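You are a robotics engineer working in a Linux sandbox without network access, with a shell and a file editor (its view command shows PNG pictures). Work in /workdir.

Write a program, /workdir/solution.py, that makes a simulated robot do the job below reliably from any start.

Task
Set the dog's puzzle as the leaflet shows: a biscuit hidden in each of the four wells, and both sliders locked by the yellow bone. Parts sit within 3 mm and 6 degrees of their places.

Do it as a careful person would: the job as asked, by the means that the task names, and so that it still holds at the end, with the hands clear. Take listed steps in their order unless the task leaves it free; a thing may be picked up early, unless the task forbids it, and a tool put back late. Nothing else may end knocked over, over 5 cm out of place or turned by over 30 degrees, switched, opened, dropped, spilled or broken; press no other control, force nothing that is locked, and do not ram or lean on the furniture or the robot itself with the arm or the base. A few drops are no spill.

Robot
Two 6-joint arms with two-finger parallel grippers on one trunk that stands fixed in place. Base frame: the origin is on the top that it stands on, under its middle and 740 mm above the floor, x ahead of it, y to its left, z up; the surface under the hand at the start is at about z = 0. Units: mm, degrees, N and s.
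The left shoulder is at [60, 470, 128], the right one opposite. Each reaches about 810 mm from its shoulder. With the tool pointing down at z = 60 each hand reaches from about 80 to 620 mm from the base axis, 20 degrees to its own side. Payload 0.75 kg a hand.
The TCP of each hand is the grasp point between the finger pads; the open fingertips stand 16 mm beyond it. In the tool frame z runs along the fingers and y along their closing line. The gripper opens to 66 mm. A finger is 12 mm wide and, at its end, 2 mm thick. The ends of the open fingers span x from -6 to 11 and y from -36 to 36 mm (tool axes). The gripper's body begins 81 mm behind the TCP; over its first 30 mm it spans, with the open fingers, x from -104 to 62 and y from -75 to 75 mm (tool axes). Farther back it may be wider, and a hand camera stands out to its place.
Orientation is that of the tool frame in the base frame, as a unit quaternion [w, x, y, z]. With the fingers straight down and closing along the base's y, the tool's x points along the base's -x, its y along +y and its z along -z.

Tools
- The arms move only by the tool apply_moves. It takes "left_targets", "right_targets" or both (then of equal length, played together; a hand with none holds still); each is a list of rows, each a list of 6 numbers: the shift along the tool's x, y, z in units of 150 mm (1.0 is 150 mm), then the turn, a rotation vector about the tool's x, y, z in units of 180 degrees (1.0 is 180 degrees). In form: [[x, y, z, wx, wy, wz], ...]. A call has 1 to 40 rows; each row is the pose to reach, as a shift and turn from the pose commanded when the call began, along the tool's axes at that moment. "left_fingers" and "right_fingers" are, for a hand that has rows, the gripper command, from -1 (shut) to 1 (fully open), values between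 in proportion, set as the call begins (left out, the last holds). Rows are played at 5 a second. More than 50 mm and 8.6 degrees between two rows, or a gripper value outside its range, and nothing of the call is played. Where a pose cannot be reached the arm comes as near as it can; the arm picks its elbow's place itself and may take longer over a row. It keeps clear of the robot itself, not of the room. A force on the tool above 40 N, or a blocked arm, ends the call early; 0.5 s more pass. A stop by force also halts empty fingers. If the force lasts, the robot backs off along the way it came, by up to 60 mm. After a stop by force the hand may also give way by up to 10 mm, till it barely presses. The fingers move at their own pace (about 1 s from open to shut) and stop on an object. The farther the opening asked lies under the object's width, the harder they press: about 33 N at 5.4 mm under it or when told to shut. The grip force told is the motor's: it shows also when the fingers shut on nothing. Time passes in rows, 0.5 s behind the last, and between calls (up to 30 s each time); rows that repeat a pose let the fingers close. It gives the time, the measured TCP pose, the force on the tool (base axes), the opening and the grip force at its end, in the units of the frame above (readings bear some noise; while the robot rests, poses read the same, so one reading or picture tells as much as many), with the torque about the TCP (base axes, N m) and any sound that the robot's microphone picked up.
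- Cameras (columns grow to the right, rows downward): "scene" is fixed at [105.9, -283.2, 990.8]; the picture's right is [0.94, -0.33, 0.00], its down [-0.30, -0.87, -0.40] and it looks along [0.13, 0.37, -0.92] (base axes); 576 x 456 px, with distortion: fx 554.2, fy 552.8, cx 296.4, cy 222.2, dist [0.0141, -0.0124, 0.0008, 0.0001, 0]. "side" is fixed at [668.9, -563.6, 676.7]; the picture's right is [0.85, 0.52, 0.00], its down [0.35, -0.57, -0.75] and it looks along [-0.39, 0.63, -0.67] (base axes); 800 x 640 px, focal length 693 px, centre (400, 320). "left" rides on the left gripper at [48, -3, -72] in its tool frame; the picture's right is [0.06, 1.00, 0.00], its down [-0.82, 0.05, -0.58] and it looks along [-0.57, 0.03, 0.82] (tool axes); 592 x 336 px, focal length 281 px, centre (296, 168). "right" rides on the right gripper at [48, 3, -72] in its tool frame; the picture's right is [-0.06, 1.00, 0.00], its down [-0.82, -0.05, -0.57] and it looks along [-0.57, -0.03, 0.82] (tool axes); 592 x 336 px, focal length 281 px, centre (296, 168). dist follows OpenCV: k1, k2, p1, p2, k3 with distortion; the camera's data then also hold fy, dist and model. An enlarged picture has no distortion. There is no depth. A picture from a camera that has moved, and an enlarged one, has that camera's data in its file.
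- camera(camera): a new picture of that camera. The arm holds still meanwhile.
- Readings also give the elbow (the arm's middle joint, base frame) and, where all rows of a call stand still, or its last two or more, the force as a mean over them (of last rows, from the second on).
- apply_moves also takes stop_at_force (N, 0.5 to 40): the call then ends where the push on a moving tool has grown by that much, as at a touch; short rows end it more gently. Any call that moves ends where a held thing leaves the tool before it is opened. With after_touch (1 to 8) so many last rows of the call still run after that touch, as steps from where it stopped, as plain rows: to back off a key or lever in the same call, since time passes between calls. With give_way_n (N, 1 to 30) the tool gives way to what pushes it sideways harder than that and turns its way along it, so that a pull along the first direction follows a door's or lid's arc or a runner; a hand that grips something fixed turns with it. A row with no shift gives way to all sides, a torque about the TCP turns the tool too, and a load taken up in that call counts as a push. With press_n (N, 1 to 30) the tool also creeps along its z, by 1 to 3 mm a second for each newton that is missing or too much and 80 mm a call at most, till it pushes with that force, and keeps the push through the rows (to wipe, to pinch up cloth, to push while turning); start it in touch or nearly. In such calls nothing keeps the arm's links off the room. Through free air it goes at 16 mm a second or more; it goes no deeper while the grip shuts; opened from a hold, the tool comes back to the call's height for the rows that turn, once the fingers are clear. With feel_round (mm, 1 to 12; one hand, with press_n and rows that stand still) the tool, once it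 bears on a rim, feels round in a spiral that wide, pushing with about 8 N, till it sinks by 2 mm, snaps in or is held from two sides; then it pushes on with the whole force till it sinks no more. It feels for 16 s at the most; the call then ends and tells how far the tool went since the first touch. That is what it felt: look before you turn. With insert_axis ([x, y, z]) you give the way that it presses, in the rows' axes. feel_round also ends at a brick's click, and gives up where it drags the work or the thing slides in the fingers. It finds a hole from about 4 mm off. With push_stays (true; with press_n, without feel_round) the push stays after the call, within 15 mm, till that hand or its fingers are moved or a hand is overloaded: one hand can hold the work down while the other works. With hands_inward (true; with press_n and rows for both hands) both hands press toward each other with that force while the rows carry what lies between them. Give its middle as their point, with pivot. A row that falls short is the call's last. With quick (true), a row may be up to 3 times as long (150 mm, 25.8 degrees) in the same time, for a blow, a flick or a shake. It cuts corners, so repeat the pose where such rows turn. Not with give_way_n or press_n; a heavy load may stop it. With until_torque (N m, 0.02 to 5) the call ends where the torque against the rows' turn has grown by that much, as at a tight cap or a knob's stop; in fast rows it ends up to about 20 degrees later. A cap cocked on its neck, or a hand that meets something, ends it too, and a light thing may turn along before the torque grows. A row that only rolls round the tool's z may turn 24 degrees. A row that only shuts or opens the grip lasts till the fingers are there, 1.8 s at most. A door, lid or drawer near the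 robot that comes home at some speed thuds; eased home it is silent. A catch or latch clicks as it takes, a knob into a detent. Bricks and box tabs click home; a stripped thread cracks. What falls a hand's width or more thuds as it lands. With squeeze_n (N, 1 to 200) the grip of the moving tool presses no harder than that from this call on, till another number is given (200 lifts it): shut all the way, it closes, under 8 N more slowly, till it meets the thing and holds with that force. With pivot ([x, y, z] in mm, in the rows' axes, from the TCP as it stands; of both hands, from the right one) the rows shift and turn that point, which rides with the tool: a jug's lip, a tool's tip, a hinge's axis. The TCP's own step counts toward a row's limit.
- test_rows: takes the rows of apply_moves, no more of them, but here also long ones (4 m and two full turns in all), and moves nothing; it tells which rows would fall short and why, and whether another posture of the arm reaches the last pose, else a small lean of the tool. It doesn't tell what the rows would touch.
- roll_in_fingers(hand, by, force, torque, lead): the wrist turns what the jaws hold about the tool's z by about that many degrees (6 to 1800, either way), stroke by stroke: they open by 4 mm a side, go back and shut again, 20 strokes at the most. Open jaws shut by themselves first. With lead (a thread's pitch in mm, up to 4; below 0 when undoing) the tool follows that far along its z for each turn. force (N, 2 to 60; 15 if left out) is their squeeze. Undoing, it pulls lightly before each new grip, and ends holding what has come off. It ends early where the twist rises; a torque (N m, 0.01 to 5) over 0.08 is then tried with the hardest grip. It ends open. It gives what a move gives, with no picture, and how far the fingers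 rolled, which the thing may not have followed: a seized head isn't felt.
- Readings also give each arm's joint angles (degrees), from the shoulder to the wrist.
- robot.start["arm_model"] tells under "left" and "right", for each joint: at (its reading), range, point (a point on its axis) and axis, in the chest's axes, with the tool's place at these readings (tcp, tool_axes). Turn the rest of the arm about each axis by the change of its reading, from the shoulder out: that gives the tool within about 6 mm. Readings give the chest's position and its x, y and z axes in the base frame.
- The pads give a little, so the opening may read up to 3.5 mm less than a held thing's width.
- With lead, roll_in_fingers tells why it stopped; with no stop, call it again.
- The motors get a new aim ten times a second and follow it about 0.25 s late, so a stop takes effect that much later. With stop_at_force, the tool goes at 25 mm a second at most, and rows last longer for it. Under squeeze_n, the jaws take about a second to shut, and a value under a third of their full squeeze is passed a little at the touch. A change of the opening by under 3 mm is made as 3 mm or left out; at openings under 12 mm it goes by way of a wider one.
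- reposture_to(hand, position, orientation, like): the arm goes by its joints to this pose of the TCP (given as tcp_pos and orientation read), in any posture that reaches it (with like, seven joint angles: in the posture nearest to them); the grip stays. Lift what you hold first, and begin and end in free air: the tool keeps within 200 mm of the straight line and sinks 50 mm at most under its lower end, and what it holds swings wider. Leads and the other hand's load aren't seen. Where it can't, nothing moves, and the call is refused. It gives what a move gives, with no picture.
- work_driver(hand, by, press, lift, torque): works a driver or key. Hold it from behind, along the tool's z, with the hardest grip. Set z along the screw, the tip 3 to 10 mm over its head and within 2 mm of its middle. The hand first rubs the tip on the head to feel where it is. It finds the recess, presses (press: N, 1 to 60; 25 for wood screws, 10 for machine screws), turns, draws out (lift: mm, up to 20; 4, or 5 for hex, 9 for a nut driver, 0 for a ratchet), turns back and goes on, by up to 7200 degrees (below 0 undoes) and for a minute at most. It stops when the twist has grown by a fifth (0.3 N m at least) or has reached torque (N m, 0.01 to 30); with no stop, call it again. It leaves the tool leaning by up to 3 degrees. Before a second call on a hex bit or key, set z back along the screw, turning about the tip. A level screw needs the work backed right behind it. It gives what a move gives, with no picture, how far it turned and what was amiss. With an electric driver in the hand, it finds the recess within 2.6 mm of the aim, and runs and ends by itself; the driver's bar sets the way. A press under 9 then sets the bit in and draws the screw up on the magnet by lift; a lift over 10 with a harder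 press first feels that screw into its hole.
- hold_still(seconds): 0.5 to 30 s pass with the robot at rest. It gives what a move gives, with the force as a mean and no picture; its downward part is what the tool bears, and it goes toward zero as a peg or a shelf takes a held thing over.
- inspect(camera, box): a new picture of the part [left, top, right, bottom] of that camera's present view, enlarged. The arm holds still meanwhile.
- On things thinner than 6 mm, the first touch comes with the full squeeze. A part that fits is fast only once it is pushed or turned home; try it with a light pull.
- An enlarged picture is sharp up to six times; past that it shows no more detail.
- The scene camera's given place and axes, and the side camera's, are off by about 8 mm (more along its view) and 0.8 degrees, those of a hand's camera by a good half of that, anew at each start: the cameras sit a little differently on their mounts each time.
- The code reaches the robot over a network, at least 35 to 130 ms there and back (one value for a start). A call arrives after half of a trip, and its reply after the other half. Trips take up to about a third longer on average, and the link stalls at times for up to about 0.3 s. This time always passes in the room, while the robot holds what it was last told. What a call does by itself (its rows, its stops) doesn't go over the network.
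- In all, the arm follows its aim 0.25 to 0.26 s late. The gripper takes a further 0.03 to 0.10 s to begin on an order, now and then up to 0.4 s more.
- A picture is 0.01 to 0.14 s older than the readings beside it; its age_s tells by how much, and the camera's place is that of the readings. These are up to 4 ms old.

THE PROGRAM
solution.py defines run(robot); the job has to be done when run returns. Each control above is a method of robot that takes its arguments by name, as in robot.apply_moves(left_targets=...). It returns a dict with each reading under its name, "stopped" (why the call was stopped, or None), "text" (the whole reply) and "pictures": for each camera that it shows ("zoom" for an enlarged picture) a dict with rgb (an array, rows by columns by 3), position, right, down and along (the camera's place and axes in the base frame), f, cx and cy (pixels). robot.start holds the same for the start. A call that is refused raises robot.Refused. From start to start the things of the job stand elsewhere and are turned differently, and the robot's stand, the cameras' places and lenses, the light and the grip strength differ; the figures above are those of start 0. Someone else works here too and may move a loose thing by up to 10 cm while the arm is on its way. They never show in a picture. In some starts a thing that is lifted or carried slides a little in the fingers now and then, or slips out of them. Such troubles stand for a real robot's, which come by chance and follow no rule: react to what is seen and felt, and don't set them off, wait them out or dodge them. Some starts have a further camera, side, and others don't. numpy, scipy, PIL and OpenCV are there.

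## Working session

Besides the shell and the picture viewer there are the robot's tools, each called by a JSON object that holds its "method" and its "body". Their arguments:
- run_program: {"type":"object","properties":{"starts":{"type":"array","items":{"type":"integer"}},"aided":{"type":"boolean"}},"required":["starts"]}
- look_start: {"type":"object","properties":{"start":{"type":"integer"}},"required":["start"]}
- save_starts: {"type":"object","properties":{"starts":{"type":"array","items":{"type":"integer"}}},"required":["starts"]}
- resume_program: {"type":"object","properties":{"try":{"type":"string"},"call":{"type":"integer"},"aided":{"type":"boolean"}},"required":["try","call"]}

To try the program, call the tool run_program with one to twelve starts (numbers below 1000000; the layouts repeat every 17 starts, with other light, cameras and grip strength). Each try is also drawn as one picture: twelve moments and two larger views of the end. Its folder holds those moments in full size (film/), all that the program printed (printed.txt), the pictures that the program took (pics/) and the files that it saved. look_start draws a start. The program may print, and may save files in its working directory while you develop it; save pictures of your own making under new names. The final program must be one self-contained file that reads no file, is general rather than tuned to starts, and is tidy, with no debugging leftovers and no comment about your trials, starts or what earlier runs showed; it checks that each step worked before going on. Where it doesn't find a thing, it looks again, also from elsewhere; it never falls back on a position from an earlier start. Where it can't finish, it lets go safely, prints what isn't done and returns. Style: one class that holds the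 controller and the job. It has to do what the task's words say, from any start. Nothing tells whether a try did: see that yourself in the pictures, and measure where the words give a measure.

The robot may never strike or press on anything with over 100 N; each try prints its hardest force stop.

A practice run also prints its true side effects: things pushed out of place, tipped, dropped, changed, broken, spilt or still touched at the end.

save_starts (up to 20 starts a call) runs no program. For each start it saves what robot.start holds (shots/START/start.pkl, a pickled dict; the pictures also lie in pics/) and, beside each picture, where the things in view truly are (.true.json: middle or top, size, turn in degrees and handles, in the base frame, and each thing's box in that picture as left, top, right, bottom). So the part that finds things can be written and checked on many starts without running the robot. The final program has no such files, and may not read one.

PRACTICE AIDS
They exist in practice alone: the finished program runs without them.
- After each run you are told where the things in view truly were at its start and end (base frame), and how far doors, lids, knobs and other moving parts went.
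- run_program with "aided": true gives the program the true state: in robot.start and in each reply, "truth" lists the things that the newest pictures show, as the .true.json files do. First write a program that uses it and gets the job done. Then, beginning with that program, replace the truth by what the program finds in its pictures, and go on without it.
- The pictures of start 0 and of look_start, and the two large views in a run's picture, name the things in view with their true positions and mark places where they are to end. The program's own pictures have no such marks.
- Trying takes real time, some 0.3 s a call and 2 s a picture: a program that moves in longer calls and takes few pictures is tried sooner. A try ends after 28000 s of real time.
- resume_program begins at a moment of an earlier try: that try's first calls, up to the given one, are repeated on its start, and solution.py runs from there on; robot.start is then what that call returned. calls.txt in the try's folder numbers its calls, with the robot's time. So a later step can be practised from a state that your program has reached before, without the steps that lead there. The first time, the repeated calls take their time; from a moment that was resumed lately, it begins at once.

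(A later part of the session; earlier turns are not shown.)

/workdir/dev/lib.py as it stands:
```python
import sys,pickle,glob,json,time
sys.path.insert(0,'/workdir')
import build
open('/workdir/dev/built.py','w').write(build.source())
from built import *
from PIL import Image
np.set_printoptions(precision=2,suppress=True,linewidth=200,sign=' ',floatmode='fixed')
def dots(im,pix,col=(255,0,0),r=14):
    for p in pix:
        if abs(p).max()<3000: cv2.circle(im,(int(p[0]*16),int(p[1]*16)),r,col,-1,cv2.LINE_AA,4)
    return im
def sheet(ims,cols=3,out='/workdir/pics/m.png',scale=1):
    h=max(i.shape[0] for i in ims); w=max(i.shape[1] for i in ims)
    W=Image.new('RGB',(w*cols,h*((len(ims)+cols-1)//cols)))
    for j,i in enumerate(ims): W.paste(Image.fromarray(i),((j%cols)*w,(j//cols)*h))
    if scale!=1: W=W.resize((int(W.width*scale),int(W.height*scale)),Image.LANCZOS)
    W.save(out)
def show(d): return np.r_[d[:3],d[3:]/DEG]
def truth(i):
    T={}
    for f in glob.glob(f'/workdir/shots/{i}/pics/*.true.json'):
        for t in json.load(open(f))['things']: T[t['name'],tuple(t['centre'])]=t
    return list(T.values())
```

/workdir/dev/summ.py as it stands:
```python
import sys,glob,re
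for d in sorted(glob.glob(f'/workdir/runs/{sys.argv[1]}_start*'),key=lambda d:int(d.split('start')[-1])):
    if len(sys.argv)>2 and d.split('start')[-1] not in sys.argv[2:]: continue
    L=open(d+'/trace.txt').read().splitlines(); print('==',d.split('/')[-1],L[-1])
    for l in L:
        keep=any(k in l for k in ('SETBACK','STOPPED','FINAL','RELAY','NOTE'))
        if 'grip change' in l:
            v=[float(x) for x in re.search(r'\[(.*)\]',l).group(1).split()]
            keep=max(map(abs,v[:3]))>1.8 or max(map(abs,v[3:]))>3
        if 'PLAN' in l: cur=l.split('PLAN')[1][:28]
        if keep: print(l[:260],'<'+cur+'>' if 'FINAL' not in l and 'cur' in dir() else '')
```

{"method": "run_program", "body": {"starts": [0,1,2,3,4,5,6,7], "aided": true}}

```text
start 0: the program ran to its end; ended at 732 s after 517 calls; force stops 0; side effects: none; picture: runs/024_start0/film.png
truly, at the start (base frame, mm): dog puzzle board middle [356.0, 23.0, 21.0], turned -84.0 degrees; dog biscuit middle [188.0, 38.0, 8.0], turned -76.0 degrees; dog biscuit middle [165.0, 224.0, 8.0], turned 82.0 degrees; dog biscuit middle [162.0, 106.0, 8.0], turned 42.0 degrees; dog biscuit middle [262.0, 236.0, 8.0], turned 154.0 degrees; blue slider middle [369.0, 212.0, 18.0], turned 172.0 degrees; blue slider middle [378.0, -181.0, 18.0], turned -9.0 degrees; yellow bone block middle [193.0, -121.0, 17.0], turned 39.0 degrees; red round cover middle [471.0, -257.0, 26.0], turned 173.0 degrees; green square cover middle [506.0, 126.0, 20.0], turned -180.0 degrees; leaflet middle [645.0, 67.0, 133.0], turned -90.0 degrees
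truly, at the end (base frame, mm): dog puzzle board middle [351.0, 20.0, 21.0], turned -84.0 degrees; dog biscuit middle [316.0, -38.0, 17.0], turned -140.0 degrees; dog biscuit middle [392.0, 77.0, 17.0], turned 106.0 degrees; dog biscuit middle [402.0, -27.0, 17.0], turned 6.0 degrees; dog biscuit middle [308.0, 74.0, 17.0], turned 41.0 degrees; blue slider middle [306.0, 72.0, 47.0], turned 96.0 degrees; blue slider middle [316.0, -40.0, 47.0], turned 96.0 degrees; yellow bone block middle [310.0, 15.0, 46.0], turned 96.0 degrees; red round cover middle [392.0, 75.0, 55.0], turned -164.0 degrees; green square cover middle [401.0, -27.0, 49.0], turned -174.0 degrees
Setback: the biscuit has slipped out
The puzzle is set.
 517  732.0 END cpu 24

start 1: the program ran to its end; ended at 361 s after 237 calls; force stops 0; side effects: none; picture: runs/024_start1/film.png
truly, at the start (base frame, mm): dog puzzle board middle [352.0, 49.0, 21.0], turned 12.0 degrees; dog biscuit middle [307.0, -190.0, 8.0], turned 6.0 degrees; dog biscuit middle [252.0, -252.0, 8.0], turned -2.0 degrees; dog biscuit middle [-2.0, -146.0, 8.0], turned 12.0 degrees; dog biscuit middle [4.0, -205.0, 8.0], turned 139.0 degrees; blue slider middle [108.0, -156.0, 18.0], turned 151.0 degrees; blue slider middle [82.0, 304.0, 18.0], turned 2.0 degrees; yellow bone block middle [198.0, 274.0, 17.0], turned 86.0 degrees; red round cover middle [151.0, 90.0, 26.0], turned 155.0 degrees; green square cover middle [378.0, -196.0, 20.0], turned -8.0 degrees
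truly, at the end (base frame, mm): dog puzzle board middle [352.0, 49.0, 21.0], turned 12.0 degrees; dog biscuit middle [307.0, -190.0, 8.0], turned 6.0 degrees; dog biscuit middle [305.0, -2.0, 43.0], turned 173.0 degrees; dog biscuit middle [-2.0, -146.0, 8.0], turned 12.0 degrees; dog biscuit middle [303.0, 0.0, 22.0], turned -100.0 degrees; blue slider middle [108.0, -156.0, 18.0], turned 151.0 degrees; blue slider middle [82.0, 304.0, 18.0], turned 2.0 degrees; yellow bone block middle [198.0, 274.0, 17.0], turned 86.0 degrees; red round cover middle [151.0, 90.0, 26.0], turned 155.0 degrees; green square cover middle [378.0, -196.0, 20.0], turned -8.0 degrees
Setback: the biscuit has slipped out
Setback: neither hand can bring a biscuit to its place
Setback: the biscuit under the first slider does not lie in its place
Setback: neither hand can bring a biscuit to its place
Setback: neither hand can bring a biscuit to its place
Setback: neither hand can bring a biscuit to its place
Setback: neither hand can bring a biscuit to its place
Setback: neither hand can bring a biscuit to its place
Setback: neither hand can bring a biscuit to its place
Setback: neither hand can bring a biscuit to its place
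Not done: biscuit under the first slider, biscuit under the second slider, biscuit under the round cover, biscuit under the square cover, first slider, second slider, bone, round cover, square cover.
 237  360.5 END cpu 55

start 2: the program ran to its end; ended at 819 s after 558 calls; force stops 4, the hardest at 46 N; side effects: puzzle biscuit3 is still touched; picture: runs/024_start2/film.png
truly, at the start (base frame, mm): dog puzzle board middle [350.0, 9.0, 21.0], turned 170.0 degrees; dog biscuit middle [374.0, -197.0, 8.0], turned -108.0 degrees; dog biscuit middle [214.0, -271.0, 8.0], turned 128.0 degrees; dog biscuit middle [157.0, -223.0, 8.0], turned 46.0 degrees; dog biscuit middle [4.0, -251.0, 8.0], turned 93.0 degrees; blue slider middle [47.0, -135.0, 18.0], turned -99.0 degrees; blue slider middle [-5.0, 225.0, 18.0], turned -141.0 degrees; yellow bone block middle [352.0, 239.0, 17.0], turned -126.0 degrees; red round cover middle [135.0, -29.0, 26.0], turned 115.0 degrees; green square cover middle [219.0, -164.0, 20.0], turned 78.0 degrees
truly, at the end (base frame, mm): dog puzzle board middle [348.0, 8.0, 21.0], turned 170.0 degrees; dog biscuit middle [266.0, -448.0, 244.0], turned -98.0 degrees; blue slider middle [301.0, 58.0, 47.0], turned 170.0 degrees; blue slider middle [410.0, 38.0, 47.0], turned -10.0 degrees; yellow bone block middle [356.0, 47.0, 46.0], turned -11.0 degrees; red round cover middle [390.0, -46.0, 55.0], turned 45.0 degrees; green square cover middle [219.0, -164.0, 20.0], turned 78.0 degrees
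Setback: the biscuit has slipped out
Setback: neither hand can bring a biscuit to its place
Setback: the right hand was stopped: stopped in row 2 (right hand): the force on the tool passed its limit at 40 N (the readings are from after the stop); the commanded pose is now the measured one
Setback: the right hand was stopped: stopped in row 3 (right hand): the force on the tool passed its limit at 46 N (the readings are from after the stop); the commanded pose is now the measured one
Setback: the right hand was stopped: stopped in row 3 (right hand): the force on the tool passed its limit at 42 N (the readings are from after the stop); the commanded pose is now the measured one
Setback: the right hand was stopped: stopped in row 3 (right hand): the force on the tool passed its limit at 42 N (the readings are from after the stop); the commanded pose is now the measured one
Setback: the biscuit under the square cover does not lie in its place
Setback: the biscuit is not where it was
Setback: the biscuit is not where it was
Setback: the biscuit is not where it was
Setback: the biscuit is not where it was
Setback: the biscuit is not where it was
Setback: the biscuit is not where it was
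Setback: the biscuit is not where it was
Setback: the biscuit is not where it was
Setback: the biscuit is not where it was
Not done: biscuit under the square cover, square cover.
 558  818.5 END cpu 52

start 3: the program ran to its end; ended at 581 s after 433 calls; force stops 0; side effects: none; picture: runs/024_start3/film.png
truly, at the start (base frame, mm): dog puzzle board middle [193.0, 9.0, 21.0], turned 164.0 degrees; dog biscuit middle [121.0, 205.0, 8.0], turned 95.0 degrees; dog biscuit middle [125.0, 264.0, 8.0], turned -52.0 degrees; dog biscuit middle [229.0, 206.0, 8.0], turned 66.0 degrees; dog biscuit middle [208.0, 302.0, 8.0], turned 133.0 degrees; blue slider middle [306.0, 243.0, 18.0], turned 1.0 degrees; blue slider middle [251.0, -254.0, 18.0], turned -129.0 degrees; yellow bone block middle [284.0, -352.0, 17.0], turned 164.0 degrees; red round cover middle [405.0, -160.0, 26.0], turned 14.0 degrees; green square cover middle [347.0, 386.0, 20.0], turned 133.0 degrees; leaflet middle [563.0, 181.0, 133.0], turned -71.0 degrees
truly, at the end (base frame, mm): dog puzzle board middle [194.0, 11.0, 21.0], turned 163.0 degrees; dog biscuit middle [230.0, -49.0, 17.0], turned 79.0 degrees; dog biscuit middle [154.0, 65.0, 17.0], turned -20.0 degrees; dog biscuit middle [131.0, -17.0, 17.0], turned 89.0 degrees; dog biscuit middle [259.0, 32.0, 17.0], turned -5.0 degrees; blue slider middle [259.0, 32.0, 47.0], turned -17.0 degrees; blue slider middle [152.0, 65.0, 47.0], turned 163.0 degrees; yellow bone block middle [207.0, 49.0, 46.0], turned 162.0 degrees; red round cover middle [231.0, -49.0, 55.0], turned -123.0 degrees; green square cover middle [132.0, -18.0, 49.0], turned -107.0 degrees
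Setback: the biscuit has slipped out
The puzzle is set.
 433  580.5 END cpu 25

start 4: the program ran to its end; ended at 713 s after 531 calls; force stops 0; side effects: none; picture: runs/024_start4/film.png
truly, at the start (base frame, mm): dog puzzle board middle [213.0, -97.0, 21.0], turned -180.0 degrees; dog biscuit middle [355.0, 61.0, 8.0], turned 12.0 degrees; dog biscuit middle [285.0, 185.0, 8.0], turned 50.0 degrees; dog biscuit middle [432.0, 24.0, 8.0], turned -33.0 degrees; dog biscuit middle [388.0, 210.0, 8.0], turned -165.0 degrees; blue slider middle [463.0, 124.0, 18.0], turned -3.0 degrees; blue slider middle [340.0, -245.0, 18.0], turned 166.0 degrees; yellow bone block middle [132.0, -323.0, 17.0], turned -28.0 degrees; red round cover middle [242.0, -277.0, 26.0], turned 33.0 degrees; green square cover middle [316.0, 308.0, 20.0], turned -15.0 degrees; leaflet middle [631.0, -97.0, 133.0], turned -90.0 degrees
truly, at the end (base frame, mm): dog puzzle board middle [213.0, -93.0, 21.0], turned -179.0 degrees; dog biscuit middle [266.0, -53.0, 17.0], turned 90.0 degrees; dog biscuit middle [162.0, -139.0, 17.0], turned 107.0 degrees; dog biscuit middle [265.0, -137.0, 17.0], turned -15.0 degrees; dog biscuit middle [157.0, -54.0, 17.0], turned 151.0 degrees; blue slider middle [157.0, -55.0, 47.0], turned 1.0 degrees; blue slider middle [267.0, -52.0, 47.0], turned -179.0 degrees; yellow bone block middle [212.0, -54.0, 46.0], turned 1.0 degrees; red round cover middle [265.0, -139.0, 55.0], turned -176.0 degrees; green square cover middle [161.0, -139.0, 49.0], turned 1.0 degrees
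Setback: the biscuit has slipped out
Setback: the biscuit is no longer where it was
The puzzle is set.
 531  712.8 END cpu 29

start 5: the program ran to its end; ended at 528 s after 383 calls; force stops 0; side effects: none; picture: runs/024_start5/film.png
truly, at the start (base frame, mm): dog puzzle board middle [245.0, 10.0, 21.0], turned 137.0 degrees; dog biscuit middle [234.0, 221.0, 8.0], turned -103.0 degrees; dog biscuit middle [253.0, 272.0, 8.0], turned -14.0 degrees; dog biscuit middle [315.0, 250.0, 8.0], turned -86.0 degrees; dog biscuit middle [373.0, 280.0, 8.0], turned 67.0 degrees; blue slider middle [477.0, 101.0, 18.0], turned 114.0 degrees; blue slider middle [299.0, -316.0, 18.0], turned 159.0 degrees; yellow bone block middle [198.0, -230.0, 17.0], turned 177.0 degrees; red round cover middle [479.0, -200.0, 26.0], turned 169.0 degrees; green square cover middle [468.0, 314.0, 20.0], turned -37.0 degrees; leaflet middle [662.0, 50.0, 133.0], turned -82.0 degrees
truly, at the end (base frame, mm): dog puzzle board middle [244.0, 9.0, 21.0], turned 137.0 degrees; dog biscuit middle [252.0, -60.0, 17.0], turned -120.0 degrees; dog biscuit middle [232.0, 76.0, 17.0], turned -150.0 degrees; dog biscuit middle [175.0, 10.0, 17.0], turned 122.0 degrees; dog biscuit middle [312.0, 1.0, 17.0], turned 138.0 degrees; blue slider middle [313.0, 1.0, 47.0], turned 137.0 degrees; blue slider middle [231.0, 77.0, 47.0], turned 137.0 degrees; yellow bone block middle [272.0, 37.0, 46.0], turned 137.0 degrees; red round cover middle [251.0, -61.0, 55.0], turned -145.0 degrees; green square cover middle [175.0, 12.0, 49.0], turned 137.0 degrees
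Setback: the biscuit has slipped out
Setback: the slider needs another grip
The puzzle is set.
 383  528.4 END cpu 23

start 6: the program ran to its end; ended at 347 s after 214 calls; force stops 0; side effects: none; picture: runs/024_start6/film.png
truly, at the start (base frame, mm): dog puzzle board middle [235.0, -42.0, 21.0], turned 28.0 degrees; dog biscuit middle [186.0, 129.0, 8.0], turned -64.0 degrees; dog biscuit middle [148.0, 283.0, 8.0], turned -57.0 degrees; dog biscuit middle [322.0, 209.0, 8.0], turned 60.0 degrees; dog biscuit middle [291.0, 309.0, 8.0], turned 67.0 degrees; blue slider middle [438.0, 224.0, 18.0], turned 110.0 degrees; blue slider middle [304.0, -372.0, 18.0], turned 136.0 degrees; yellow bone block middle [493.0, -245.0, 17.0], turned 25.0 degrees; red round cover middle [210.0, -317.0, 26.0], turned -109.0 degrees; green square cover middle [359.0, 300.0, 20.0], turned -30.0 degrees; leaflet middle [640.0, 60.0, 133.0], turned -96.0 degrees
truly, at the end (base frame, mm): dog puzzle board middle [235.0, -42.0, 21.0], turned 28.0 degrees; dog biscuit middle [186.0, 129.0, 8.0], turned -64.0 degrees; dog biscuit middle [258.0, 28.0, 22.0], turned 5.0 degrees; dog biscuit middle [322.0, 209.0, 8.0], turned 60.0 degrees; dog biscuit middle [291.0, 309.0, 8.0], turned 67.0 degrees; blue slider middle [438.0, 224.0, 18.0], turned 110.0 degrees; blue slider middle [304.0, -372.0, 18.0], turned 136.0 degrees; yellow bone block middle [493.0, -245.0, 17.0], turned 25.0 degrees; red round cover middle [210.0, -317.0, 26.0], turned -109.0 degrees; green square cover middle [359.0, 300.0, 20.0], turned -30.0 degrees
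Setback: the biscuit has slipped out
Setback: neither hand can bring a biscuit to its place
Setback: neither hand can bring a biscuit to its place
Setback: neither hand can bring a biscuit to its place
Setback: neither hand can bring a biscuit to its place
Setback: neither hand can bring a biscuit to its place
Setback: neither hand can bring a biscuit to its place
Setback: neither hand can bring a biscuit to its place
Setback: neither hand can bring a biscuit to its place
Setback: neither hand can bring a biscuit to its place
Not done: biscuit under the first slider, biscuit under the second slider, biscuit under the round cover, biscuit under the square cover, first slider, second slider, bone, round cover, square cover.
 214  347.1 END cpu 65

start 7: the program ran to its end; ended at 997 s after 664 calls; force stops 0; side effects: none; picture: runs/024_start7/film.png
truly, at the start (base frame, mm): dog puzzle board middle [308.0, -64.0, 21.0], turned -180.0 degrees; dog biscuit middle [265.0, 106.0, 8.0], turned -91.0 degrees; dog biscuit middle [206.0, 140.0, 8.0], turned 158.0 degrees; dog biscuit middle [258.0, 166.0, 8.0], turned -132.0 degrees; dog biscuit middle [198.0, 251.0, 8.0], turned 165.0 degrees; blue slider middle [418.0, 126.0, 18.0], turned -173.0 degrees; blue slider middle [283.0, -294.0, 18.0], turned -17.0 degrees; yellow bone block middle [160.0, -241.0, 17.0], turned 74.0 degrees; red round cover middle [380.0, -206.0, 26.0], turned 110.0 degrees; green square cover middle [304.0, 319.0, 20.0], turned 172.0 degrees; leaflet middle [586.0, -112.0, 133.0], turned -97.0 degrees
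truly, at the end (base frame, mm): dog puzzle board middle [229.0, -61.0, 21.0], turned -159.0 degrees; dog biscuit middle [291.0, -84.0, 17.0], turned -97.0 degrees; dog biscuit middle [270.0, -3.0, 17.0], turned -21.0 degrees; dog biscuit middle [199.0, -123.0, 17.0], turned -38.0 degrees; dog biscuit middle [163.0, -43.0, 17.0], turned -19.0 degrees; blue slider middle [163.0, -43.0, 47.0], turned -159.0 degrees; blue slider middle [267.0, -4.0, 47.0], turned 21.0 degrees; yellow bone block middle [214.0, -24.0, 46.0], turned 21.0 degrees; red round cover middle [294.0, -86.0, 55.0], turned 116.0 degrees; green square cover middle [197.0, -122.0, 49.0], turned -159.0 degrees
Setback: the biscuit has slipped out
Setback: the right hand was stopped: out of reach
Setback: the right hand was stopped: out of reach
Setback: the right hand was stopped: out of reach
Setback: the biscuit is not where it was
Setback: the right hand was stopped: out of reach
Setback: the biscuit is not where it was
Setback: the biscuit under the second slider does not lie in its place
Setback: neither hand can bring a biscuit to its place
Setback: the right hand was stopped: out of reach
Setback: the biscuit is not where it was
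Setback: the slider needs another grip
Setback: the second slider has stopped short
Setback: the second slider has stopped short
The puzzle is set.
 664  996.9 END cpu 49
```

```bash
cd /workdir/dev && python3 summ.py 024 7 | cut -c1-250 | head -60; grep -n "SURVEY\|PLAN" ../runs/024_start7/trace.txt | cut -c1-200 | head -30
```

```text
== 024_start7  664  996.9 END cpu 49
  50   88.5 NOTE DROP biscuit [44.9 -31.2 83.8] < biscuit left [205 250] -> [>
  53   91.7 SETBACK in check_grip : the biscuit has slipped out  < biscuit left [205 250] -> [>
  61  114.4 NOTE SHORT ["row 8 (row 8: the arm would meet the robot's body; short by 5.0 mm and 1.0 degrees)"] < biscuit right [-144 -379] ->
  61  114.4 SETBACK in travel : the right hand was stopped: out of reach  < biscuit right [-144 -379] ->
  63  115.2 NOTE restated; lead [-0.0 -1.0 0.4 -0.2 -0.9 0.0] moved [0.0 0.0 0.0 0.0 0.0 0.0] < biscuit right [-144 -379] ->
  65  117.7 NOTE SHORT ["row 1 (row 1: the arm would meet the robot's body; short by 5.0 mm and 3.0 degrees)"] < biscuit right [-144 -379] ->
  65  117.7 SETBACK in travel : the right hand was stopped: out of reach  < biscuit right [-144 -379] ->
  67  118.5 NOTE restated; lead [-0.0 -1.0 0.4 -0.2 -0.9 0.0] moved [0.0 0.0 0.0 0.0 0.0 0.0] < biscuit right [-144 -379] ->
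  69  121.0 NOTE SHORT ["row 1 (row 1: the arm would meet the robot's body; short by 5.0 mm and 4.0 degrees)"] < biscuit right [-144 -379] ->
  69  121.0 SETBACK in travel : the right hand was stopped: out of reach  < biscuit right [-144 -379] ->
  71  121.8 NOTE restated; lead [-0.0 -1.0 0.4 -0.2 -0.9 0.0] moved [0.0 0.0 0.0 0.0 0.0 0.0] < biscuit right [-144 -379] ->
  74  125.4 SETBACK in pick : the biscuit is not where it was  < biscuit right [-144 -379] ->
  82  153.3 NOTE SHORT ["row 11 (row 11: the arm would meet the robot's body; short by 4.0 mm and 1.0 degrees)"] < biscuit right [-145 -380] ->
  82  153.3 SETBACK in travel : the right hand was stopped: out of reach  < biscuit right [-145 -380] ->
  84  154.2 NOTE restated; lead [0.0 -0.6 0.2 -0.1 -0.8 -0.0] moved [0.0 0.0 0.0 0.0 0.0 0.0] < biscuit right [-145 -380] ->
  87  162.4 SETBACK in pick : the biscuit is not where it was  < biscuit right [-145 -380] ->
  92  174.4 NOTE search biscuit < biscuit right [-145 -380] ->
 128  228.8 NOTE centre from [2.2 -0.2] < biscuit left [211 139] -> [>
 162  276.8 SETBACK in inspect : the biscuit under the second slider does not lie in its place  < biscuit left [211 139] -> [>
 166  282.4 NOTE search biscuit < biscuit left [211 139] -> [>
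 171  290.8 NOTE stray biscuit ('[370.3 -22.0 13.3]', 'tilt 14 share 0.82 match 0.82 hug 0.93') true [2.1 2.4 -3.9] tilt 0 yaw 0 < biscuit left [211 139] -> [>
 171  290.8 SETBACK in plan : neither hand can bring a biscuit to its place  < biscuit left [211 139] -> [>
 177  310.1 NOTE SHORT ["row 39 (row 39: the arm would meet the robot's body; short by 18.0 mm and 5.0 degrees)"] < biscuit right [-145 -380] ->
 177  310.1 SETBACK in travel : the right hand was stopped: out of reach  < biscuit right [-145 -380] ->
 179  310.9 NOTE restated; lead [1.0 -0.1 0.4 -0.2 -0.9 0.9] moved [0.0 0.0 0.0 0.0 0.0 0.0] < biscuit right [-145 -380] ->
 182  315.4 SETBACK in pick : the biscuit is not where it was  < biscuit right [-145 -380] ->
 187  327.3 NOTE search biscuit < biscuit right [-145 -380] ->
 250  414.3 NOTE centre from [-0.4 -1.8] < biscuit left [264 166] -> [>
 269  448.1 NOTE centred to [1.0 -0.8] < biscuit left [264 166] -> [>
 323  524.4 SETBACK in pick : the slider needs another grip  < slider left [425 127] -> [5>
 353  563.0 NOTE centre from [-0.9 2.7] < slider left [424 122] -> [5>
 375  597.0 NOTE centred to [1.4 -3.4] < slider left [424 122] -> [5>
 375  597.0 NOTE centre from [1.4 -3.4] < slider left [424 122] -> [5>
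 393  624.2 NOTE centred to [-2.0 2.4] < slider left [424 122] -> [5>
 393  624.2 NOTE centre from [-2.0 2.4] < slider left [424 122] -> [5>
 413  652.2 NOTE centred to [1.0 -1.3] < slider left [424 122] -> [5>
 435  680.2 SETBACK in push : the second slider has stopped short  < slider left [424 122] -> [5>
 463  714.6 SETBACK in push : the second slider has stopped short  < slider left [424 122] -> [5>
 489  749.2 NOTE centre from [-2.9 2.5] < slider left [424 122] -> [5>
 511  777.9 NOTE centred to [0.9 -2.3] < slider left [424 122] -> [5>
 511  777.9 NOTE centre from [0.9 -2.3] < slider left [424 122] -> [5>
 528  803.0 NOTE centred to [-2.0 1.1] < slider left [424 122] -> [5>
 528  803.0 NOTE centre from [-3.6 1.6] < slider left [424 122] -> [5>
 546  827.8 NOTE centred to [2.1 -1.3] < slider left [424 122] -> [5>
 643  964.2     grip change [-3.9 1.6 0.5 3.3 7.1 0.1] 17.5 < square cover left [313 322]>
 664  996.9 FINAL sl[-0.4 0.4 0.5] tilt 0 yaw 0 | sl[-0.3 -0.5 0.5] tilt 0 yaw 0 | bo[0.7 0.1 -0.0] tilt 0 yaw 0 | ro[0.3 0.6 -0.0] tilt 0 yaw -0 | sq[-0.3 -0.5 -0.0] tilt 0 yaw 0 
7:  12   13.7 SURVEY board [310.0 -73.3 -179.6] leaflet [491.0 -111.0 -98.0 1.3] ['bi[200 241]', 'bi[209 130]', 'bi[260 156]', 'bi[268 96]', 'sl[420 117]', 'sl[288 -305]', 'bo[164 -253]', 'ro[386 -217
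24:  32   60.7 SURVEY board [311.5 -66.0 179.7] leaflet [494.0 -105.0 -98.0 1.3] ['bi[213 139]', 'bi[264 164]', 'bi[271 104]', 'sl[424 123]', 'sl[287 -298]', 'bo[163 -244]', 'ro[386 -210]', 'sq[312 31
25:  32   60.7 PLAN biscuit left [205 250] -> [56 -40]  yaw 300 lean 10 cost 2.7
45:  58   98.7 SURVEY board [311.7 -66.0 179.8] leaflet [494.0 -105.0 -98.0 1.3] ['bi[213 139]', 'bi[264 164]', 'bi[271 104]', 'sl[424 123]', 'sl[287 -298]', 'bo[164 -244]', 'ro[386 -210]', 'sq[312 31
46:  58   98.7 PLAN biscuit right [-144 -379] -> [52 46]  yaw 90 lean 0 cost 1.6
50:  63  115.2 PLAN biscuit right [-144 -379] -> [-52 46]  yaw 75 lean 0 cost 1.6
54:  67  118.5 PLAN biscuit right [-144 -379] -> [-52 46]  yaw 60 lean 0 cost 1.9
58:  71  121.8 PLAN biscuit right [-144 -379] -> [56 -40]  yaw 120 lean 0 cost 2.1
62:  79  137.0 SURVEY board [311.7 -66.0 179.8] leaflet [494.0 -105.0 -98.0 1.3] ['bi[213 139]', 'bi[264 164]', 'bi[271 104]', 'sl[424 123]', 'sl[287 -298]', 'bo[163 -244]', 'ro[386 -210]', 'sq[312 31
63:  79  137.0 PLAN biscuit right [-145 -380] -> [56 -40]  yaw 75 lean 0 cost 2.7
67:  84  154.2 PLAN biscuit right [-145 -380] -> [-52 46]  yaw 240 lean 0 cost 2.0
71:  92  174.4 SURVEY board [311.6 -66.0 179.8] leaflet [494.0 -105.0 -98.0 1.3] ['bi[213 139]', 'bi[264 164]', 'bi[271 104]', 'sl[424 123]', 'sl[287 -298]', 'bo[163 -244]', 'ro[386 -210]', 'sq[312 31
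78:  97  182.8 PLAN biscuit left [211 139] -> [-56 -40]  yaw 285 lean -20 cost 7.1
147: 166  282.4 SURVEY board [311.8 -66.2 179.7] leaflet [494.0 -105.0 -98.0 1.3] ['bi[264 164]', 'bi[272 104]', 'sl[424 123]', 'sl[287 -298]', 'bo[163 -244]', 'ro[386 -210]', 'sq[312 318]']
158: 175  297.1 SURVEY board [311.9 -66.2 179.7] leaflet [494.0 -105.0 -98.0 1.3] ['bi[264 164]', 'bi[272 104]', 'sl[425 123]', 'sl[287 -298]', 'bo[163 -244]', 'ro[386 -210]', 'sq[312 318]', 'bi[-145 
159: 175  297.1 PLAN biscuit right [-145 -380] -> [-52 46]  yaw 180 lean 0 cost 1.7
163: 179  310.9 PLAN biscuit right [-145 -380] -> [-52 46]  yaw 120 lean 0 cost 1.9
167: 187  327.3 SURVEY board [311.8 -66.2 179.7] leaflet [494.0 -105.0 -98.0 1.3] ['bi[264 164]', 'bi[272 104]', 'sl[424 123]', 'sl[287 -298]', 'bo[163 -244]', 'ro[386 -210]', 'sq[312 318]']
173: 192  335.9 PLAN biscuit right [272 104] -> [-52 46]  yaw 75 lean 30 cost 6.6
221: 223  372.3 PLAN biscuit left [264 166] -> [52 46]  yaw 210 lean 30 cost 8.6
281: 269  448.1 PLAN slider right [287 -298] -> [-56 -40]  yaw 240 lean 10 cost 1.4
353: 319  514.6 PLAN slider left [425 127] -> [56 -40]  yaw 285 lean 20 cost 3.2
357: 324  525.4 PLAN slider left [424 122] -> [56 -40]  yaw 285 lean 20 cost 3.4
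596: 546  827.8 PLAN bone right [163 -244] -> [0 -40]  yaw 0 lean 0 cost 0.6
642: 581  874.4 PLAN round cover right [386 -205] -> [-52 46]  yaw 150 lean 0 cost 0.0
689: 616  918.7 PLAN square cover left [313 322] -> [52 46]  yaw 165 lean 30 cost 5.7
```

```bash
cd /workdir/dev && python3 summ.py 024 2 | cut -c1-200 | head -40
```

```text
== 024_start2  558  818.5 END cpu 52
  45   83.5 NOTE DROP biscuit [36.2 42.6 80.9] < biscuit right [-2 -252] -> >
  48   85.9 SETBACK in check_grip : the biscuit has slipped out  < biscuit right [-2 -252] -> >
  53   95.7 NOTE search biscuit < biscuit right [-2 -252] -> >
  58  104.1 NOTE stray biscuit None true  < biscuit right [-2 -252] -> >
  61  107.8 NOTE stray biscuit None true  < biscuit right [-2 -252] -> >
  65  118.0 NOTE stray biscuit ('[288.8 -35.6 34.1]', 'tilt 94 share 0.90 match 0.74 hug 0.66') true [-2.9 -7.4 -20.2] tilt 90 yaw -0 < biscuit right [-2 -252] -> >
  65  118.0 SETBACK in plan : neither hand can bring a biscuit to its place  < biscuit right [-2 -252] -> >
  69  124.2 NOTE search biscuit < biscuit right [-2 -252] -> >
 158  237.2 NOTE centre from [-0.7 -1.4] < biscuit right [376 -201] ->>
 177  270.0 NOTE centred to [0.2 0.9] < biscuit right [376 -201] ->>
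 177  270.0 NOTE centre from [-2.7 -1.2] < biscuit right [376 -201] ->>
 199  306.5 NOTE centred to [0.7 -0.5] < biscuit right [376 -201] ->>
 199  306.5 NOTE centre from [-0.7 2.5] < biscuit right [376 -201] ->>
 215  330.2 STOPPED stopped in row 2 (right hand): the force on the tool passed its limit at 40 N (the readings are from after the stop); the commanded pose is now the measured one | t: 330.2 / left_t
 215  330.2 SETBACK in settle : the right hand was stopped: stopped in row 2 (right hand): the force on the tool passed its limit at 40 N (the readings are from after the stop); the commanded pose is 
 218  333.2 NOTE restated; lead [0.1 -0.2 -0.4 -0.2 -0.2 0.1] moved [2.5 -0.7 4.4 -0.0 0.6 -0.1] < biscuit right [376 -201] ->>
 218  333.2 NOTE centre from [-0.7 2.5] < biscuit right [376 -201] ->>
 235  359.6 STOPPED stopped in row 3 (right hand): the force on the tool passed its limit at 46 N (the readings are from after the stop); the commanded pose is now the measured one | t: 359.6 / left_t
 235  359.6 SETBACK in settle : the right hand was stopped: stopped in row 3 (right hand): the force on the tool passed its limit at 46 N (the readings are from after the stop); the commanded pose is 
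 239  363.6 NOTE restated; lead [0.2 -0.2 -0.2 0.0 -0.2 -0.1] moved [-3.9 0.0 3.2 -0.1 -0.3 0.2] < biscuit right [376 -201] ->>
 239  363.6 NOTE centre from [-0.7 2.5] < biscuit right [376 -201] ->>
 256  387.4 STOPPED stopped in row 3 (right hand): the force on the tool passed its limit at 42 N (the readings are from after the stop); the commanded pose is now the measured one | t: 387.4 / left_t
 256  387.4 SETBACK in settle : the right hand was stopped: stopped in row 3 (right hand): the force on the tool passed its limit at 42 N (the readings are from after the stop); the commanded pose is 
 259  390.6 NOTE restated; lead [-0.0 -0.1 -0.1 0.0 -0.1 -0.2] moved [0.5 -0.4 6.0 -0.0 0.3 -0.1] < biscuit right [376 -201] ->>
 259  390.6 NOTE centre from [-0.7 2.5] < biscuit right [376 -201] ->>
 271  406.1 STOPPED stopped in row 3 (right hand): the force on the tool passed its limit at 42 N (the readings are from after the stop); the commanded pose is now the measured one | t: 406.1 / left_t
 271  406.1 SETBACK in settle : the right hand was stopped: stopped in row 3 (right hand): the force on the tool passed its limit at 42 N (the readings are from after the stop); the commanded pose is 
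 274  409.2 NOTE restated; lead [0.0 -0.1 -0.2 0.0 0.1 0.2] moved [-0.2 -0.1 4.4 0.1 -0.1 -0.0] < biscuit right [376 -201] ->>
 305  458.5     grip change [-2.2 0.9 -0.6 1.4 1.5 0.5] 17.8 < slider left [-2 227] -> [-5>
 423  629.2     grip change [-0.2 -0.3 3.1 -2.9 -0.5 0.4] 49.3 < bone left [358 234] -> [0 ->
 458  676.8 NOTE centre from [1.6 -3.2] < round cover right [136 -27]>
 492  723.8 SETBACK in inspect : the biscuit under the square cover does not lie in its place  < round cover right [136 -27]>
 499  736.5 SETBACK in pick : the biscuit is not where it was  < biscuit right [172 -601] ->>
 506  746.2 SETBACK in pick : the biscuit is not where it was  < biscuit right [174 -596] ->>
 513  756.1 SETBACK in pick : the biscuit is not where it was  < biscuit right [175 -597] ->>
 520  766.9 SETBACK in pick : the biscuit is not where it was  < biscuit right [173 -599] ->>
 527  777.1 SETBACK in pick : the biscuit is not where it was  < biscuit right [173 -599] ->>
 534  786.3 SETBACK in pick : the biscuit is not where it was  < biscuit right [173 -599] ->>
 541  795.5 SETBACK in pick : the biscuit is not where it was  < biscuit right [175 -600] ->>
```

```bash
cd /workdir && sed -n '/def settle/,/def room/p' src/e_control.py; awk '$1>=335 && $1<=490' runs/024_start7/trace.txt | grep -v "boardfit\|  fit \|travel\|grip change" | cut -c1-150 | awk '!/INSPECT biscuit/' | head -120
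```

```text
    def settle(self, arm, tool, flat, height, point=FINGERTIP * Z):
        """Brings a point of the tool to within flat and height of its place, sparing the sticky shoulder if it can."""
        goal = transform(tool, point)
        for _ in range(8):
            here = transform(arm.tool, point)
            miss = np.r_[goal - here, rotation_vector(tool[:3, :3] @ arm.tool[:3, :3].T)]
            if np.hypot(miss[0], miss[1]) < flat and abs(miss[2]) < height and np.linalg.norm(miss[3:]) < 1.5 * DEG:
                return True
            if np.linalg.norm(miss[:3]) > 7 or np.linalg.norm(miss[3:]) > 2.5 * DEG:
                self.glide(arm, tool, 10)
                continue
            weights = np.array([1, 1, 0.6, 40, 40, 60])
            slopes = np.vstack([jacobian_of(arm, arm.joints, here) * weights[:, None], np.diag([3, 120, 15, 8, 5, 3])])
            turn = np.linalg.lstsq(slopes, np.r_[miss * weights, np.zeros(6)], rcond=None)[0]
            self.follow(arm, [arm.joints + turn / 2, arm.joints + turn])
        return False

    def room(self, tool, opening, ignore=None, load=None):
 335  537.2   picked span 17.5 grip err [-1.0 -0.0 3.0 -0.3 0.3 0.2]
 336  539.4       glide 18 miss [-0.7 -1.9 2.5] stretch 0.78
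 338  541.8     board True [0.9 1.6 0.1 -0.2 0.1 -0.0]
 340  545.0     settle True 1 calls miss [0.3 -0.1 1.3] [-0.4 -0.1 0.2]
 341  545.0     board True [0.2 -0.2 0.2 -0.0 0.4 0.1]
 342  546.7     stage at [-2.5 0.9 4.2] rot [4.1 4.6 -0.2] way [1.0 -1.0 0.0] lead [0.1 0.4 -0.6 -0.1 -0.6 0.1]
 343  548.1     stage at [2.5 0.9 3.1] rot [3.9 4.6 0.2] way [1.0 -1.0 0.0] lead [0.2 -1.9 -0.2 0.2 -0.8 -0.4]
 344  549.3     stage at [2.1 1.7 3.7] rot [4.2 4.7 -0.7] way [1.0 -1.0 0.0] lead [0.4 -1.5 -0.9 0.2 -1.1 0.4]
 345  551.0     stage at [2.7 -1.5 4.8] rot [4.8 5.0 0.1] way [1.0 -1.0 0.0] lead [-0.2 -1.6 0.3 0.1 -0.7 -0.4]
 346  552.2     stage at [3.0 -0.8 3.6] rot [5.2 5.0 -0.1] way [1.0 -1.0 0.0] lead [-0.2 0.9 -0.2 0.4 -0.2 -0.6]
 347  556.4     stage at [3.8 -1.3 -1.1] rot [0.1 -0.2 -0.3] way [1.0 -1.0 0.0] lead [-0.2 1.0 -1.5 -0.0 0.3 -0.3]
 348  556.4     board True [0.6 -1.2 -0.1 -0.2 0.4 0.1]
 348  556.4     seen at [3.4 -0.2 -0.4] rot [0.4 -0.2 -1.1] way [1.0 -1.0 0.0] lead [-0.2 0.9 -1.3 -0.1 0.2 -0.1]
 350  559.6       glide 18 miss [0.5 -0.3 -2.2] stretch 0.84
 353  563.0     board True [-0.0 -0.1 0.2 -0.3 0.2 -0.1]
 353  563.0   INSPECT slider share 0.76 n 84 hug 0.99 afloat 5 [3.2 0.3 -0.1 0.3 0.0 -0.4] true [4.0 -1.0 0.5] tilt 0 yaw 0
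 353  563.0 NOTE centre from [-0.9 2.7]
 357  573.3     board True [-0.7 -1.6 0.5 -0.1 0.1 0.1]
 359  576.9     settle True 0 calls miss [-0.6 -1.3 0.7] [-0.1 0.0 -0.2]
 360  578.7       glide 6 miss [-2.3 -2.0 -2.6] stretch 0.79
 361  579.9     settle True 1 calls miss [-0.0 0.9 -0.0] [0.0 -0.1 0.4]
 370  591.0     settle False 8 calls miss [-0.6 1.1 0.6] [0.4 -0.4 0.2]
 371  592.8       glide 6 miss [-0.2 -0.2 -4.9] stretch 0.80
 372  594.2       glide 18 miss [-0.1 -0.1 -1.3] stretch 0.81
 375  597.0     board True [0.0 -0.0 0.5 -0.1 0.1 0.0]
 375  597.0 NOTE centred to [1.4 -3.4]
 375  597.0 NOTE centre from [1.4 -3.4]
 378  604.2     board True [-0.7 -0.0 0.5 -0.0 -0.1 -0.0]
 380  607.9     settle True 0 calls miss [-1.3 0.3 1.6] [-0.0 0.2 -0.3]
 381  609.7       glide 6 miss [-0.5 -0.6 -0.8] stretch 0.80
 381  609.7     settle True 0 calls miss [-0.5 -0.6 -0.8] [0.2 -0.1 0.1]
 388  618.2     settle True 6 calls miss [-0.3 0.7 0.7] [-0.2 0.1 0.1]
 389  620.0       glide 6 miss [5.7 -5.0 -1.3] stretch 0.81
 390  621.2       glide 18 miss [-0.8 -1.1 0.7] stretch 0.82
 393  624.2     board True [0.2 -0.1 0.3 -0.0 -0.1 0.0]
 393  624.2 NOTE centred to [-2.0 2.4]
 393  624.2 NOTE centre from [-2.0 2.4]
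 396  629.7     board True [0.3 -0.1 0.3 0.0 0.1 0.1]
 398  633.2     settle True 0 calls miss [-1.4 -0.6 2.4] [-0.0 0.1 0.3]
 399  635.1       glide 6 miss [-1.0 -0.2 -1.2] stretch 0.80
 399  635.1     settle True 0 calls miss [-1.0 -0.2 -1.2] [-0.3 0.4 0.3]
 408  646.3     settle False 8 calls miss [-1.8 1.0 0.8] [0.4 -0.2 0.4]
 409  648.1       glide 6 miss [0.9 -0.6 -0.6] stretch 0.80
 410  649.4       glide 18 miss [0.0 -0.0 -0.3] stretch 0.82
 413  652.2     board True [0.1 0.1 0.3 0.0 0.1 -0.0]
 413  652.2 NOTE centred to [1.0 -1.3]
 416  655.4     board True [-0.3 0.2 0.1 -0.0 0.2 -0.0]
 418  659.0     settle True 0 calls miss [0.3 -1.0 2.2] [0.2 0.1 -0.3]
 419  660.8       glide 7 miss [-1.4 -1.6 -1.8] stretch 0.84
 419  660.8     settle True 0 calls miss [-1.4 -1.6 -1.8] [-0.3 0.1 0.2]
 420  662.9       glide 6 miss [1.9 -0.5 -0.1] stretch 0.81
 421  662.9     board True [-0.1 0.6 0.2 0.1 0.0 0.0]
 422  665.6       glide 6 miss [11.7 -2.4 4.1] stretch 0.79
 423  665.6     board False [0.0 0.0 0.2 0.1 0.0 -0.0]
 424  667.0       glide 10 miss [11.5 -2.6 4.0] stretch 0.79
 425  668.2       glide 10 miss [10.8 -2.3 4.0] stretch 0.79
 426  669.4       glide 10 miss [-5.1 1.6 3.4] stretch 0.79
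 430  674.2     settle True 7 calls miss [-0.7 1.6 -2.7] [0.1 0.2 -0.1]
 431  675.6       glide 7 miss [-4.0 -0.7 -4.1] stretch 0.80
 432  676.8       glide 18 miss [-0.4 -0.7 -1.5] stretch 0.81
 435  680.2     board True [29.7 -7.6 0.1 -0.0 0.1 7.2]
 435  680.2   INSPECT slider share 0.91 n 80 hug 0.99 afloat 0 [-32.1 -0.6 -0.0 -0.1 0.1 -0.2] true [-32.9 -0.5 0.5] tilt 0 yaw 0
 435  680.2 SETBACK in push : the second slider has stopped short 
 439  684.5     board True [0.3 0.0 -0.1 0.0 0.1 0.0]
 442  689.3       glide 10 miss [3.5 -0.7 1.4] stretch 0.82
 444  691.7       glide 10 miss [1.8 0.3 1.1] stretch 0.82
 444  691.7     settle True 3 calls miss [1.8 0.3 1.1] [0.1 0.3 -0.4]
 445  693.5       glide 7 miss [0.5 -1.2 -2.8] stretch 0.81
 447  696.0     settle True 2 calls miss [-0.4 0.6 0.7] [-0.2 0.4 0.4]
 448  697.8       glide 6 miss [6.7 0.6 3.5] stretch 0.79
 449  697.8     board True [-0.4 0.4 -0.2 0.0 0.1 -0.1]
 450  700.1       glide 6 miss [8.4 -2.0 5.6] stretch 0.77
 451  700.1     board False [0.0 0.0 -0.2 0.0 0.1 -0.0]
 452  701.5       glide 10 miss [8.5 -1.1 5.2] stretch 0.77
 453  702.7       glide 10 miss [8.6 -0.8 4.7] stretch 0.77
 454  703.9       glide 10 miss [-0.4 2.1 3.4] stretch 0.77
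 458  708.8     settle True 7 calls miss [0.4 0.9 2.6] [0.9 -0.5 -0.2]
 459  710.2       glide 7 miss [-8.0 -4.3 -7.2] stretch 0.78
 460  711.4       glide 18 miss [-2.1 -1.4 -4.7] stretch 0.78
 463  714.6     board True [26.5 -4.5 0.1 0.0 0.1 6.9]
 463  714.6   INSPECT slider share 1.00 n 89 hug 0.99 afloat 0 [-31.5 0.2 0.0 -0.2 0.1 -1.4] true [-31.9 0.5 0.5] tilt 0 yaw -2
 463  714.6 SETBACK in push : the second slider has stopped short 
 467  721.3     board True [-0.1 0.1 -0.5 -0.1 0.0 0.1]
 471  727.3       glide 10 miss [2.8 -1.8 -2.6] stretch 0.81
 474  730.9     settle True 5 calls miss [-1.5 -0.8 -2.2] [-0.6 0.1 0.4]
 475  732.7       glide 7 miss [0.5 -1.4 -0.9] stretch 0.80
 475  732.7     settle True 0 calls miss [0.5 -1.4 -0.9] [-0.6 0.1 0.2]
 476  734.5       glide 6 miss [6.8 0.3 2.3] stretch 0.78
 477  734.5     board True [1.8 0.9 -0.4 0.1 0.0 0.7]
 478  737.1       glide 6 miss [7.8 0.7 4.5] stretch 0.76
 479  737.1     board False [0.0 0.0 -0.4 0.1 0.0 0.0]
 480  738.4       glide 10 miss [7.2 0.6 4.5] stretch 0.76
 481  739.6       glide 10 miss [-8.3 -0.3 -1.1] stretch 0.76
 482  740.8       glide 10 miss [-4.3 -0.4 -3.5] stretch 0.76
 484  743.2     settle True 5 calls miss [0.3 -0.3 -0.9] [-0.9 -0.1 0.3]
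 485  744.7       glide 7 miss [-2.9 0.2 -3.4] stretch 0.78
 486  745.9       glide 18 miss [-0.1 0.4 -1.3] stretch 0.78
 489  749.2     board True [20.4 -2.1 -0.8 -0.1 -0.0 6.1]
 489  749.2   INSPECT slider share 0.51 n 37 hug 0.88 afloat 0 [-0.5 0.0 -0.2 0.0 0.1 -0.2] true [-0.3 -0.5 0.5] tilt 0 yaw 0
 489  749.2 NOTE centre from [-2.9 2.5]
```

```bash
cd /workdir/dev && python3 ov.py 024_start7 416 421 423 435 449 451 463 477 479; grep -c "stopped short" ../runs/0{15,16,20,23}_*/trace.txt | grep -v ":0"
```

```text
Traceback (most recent call last):
  File "/workdir/dev/ov.py", line 31, in <module>
    else: ims.append(draw(L[int(a)]))
                          ~^^^^^^^^
KeyError: 421
```

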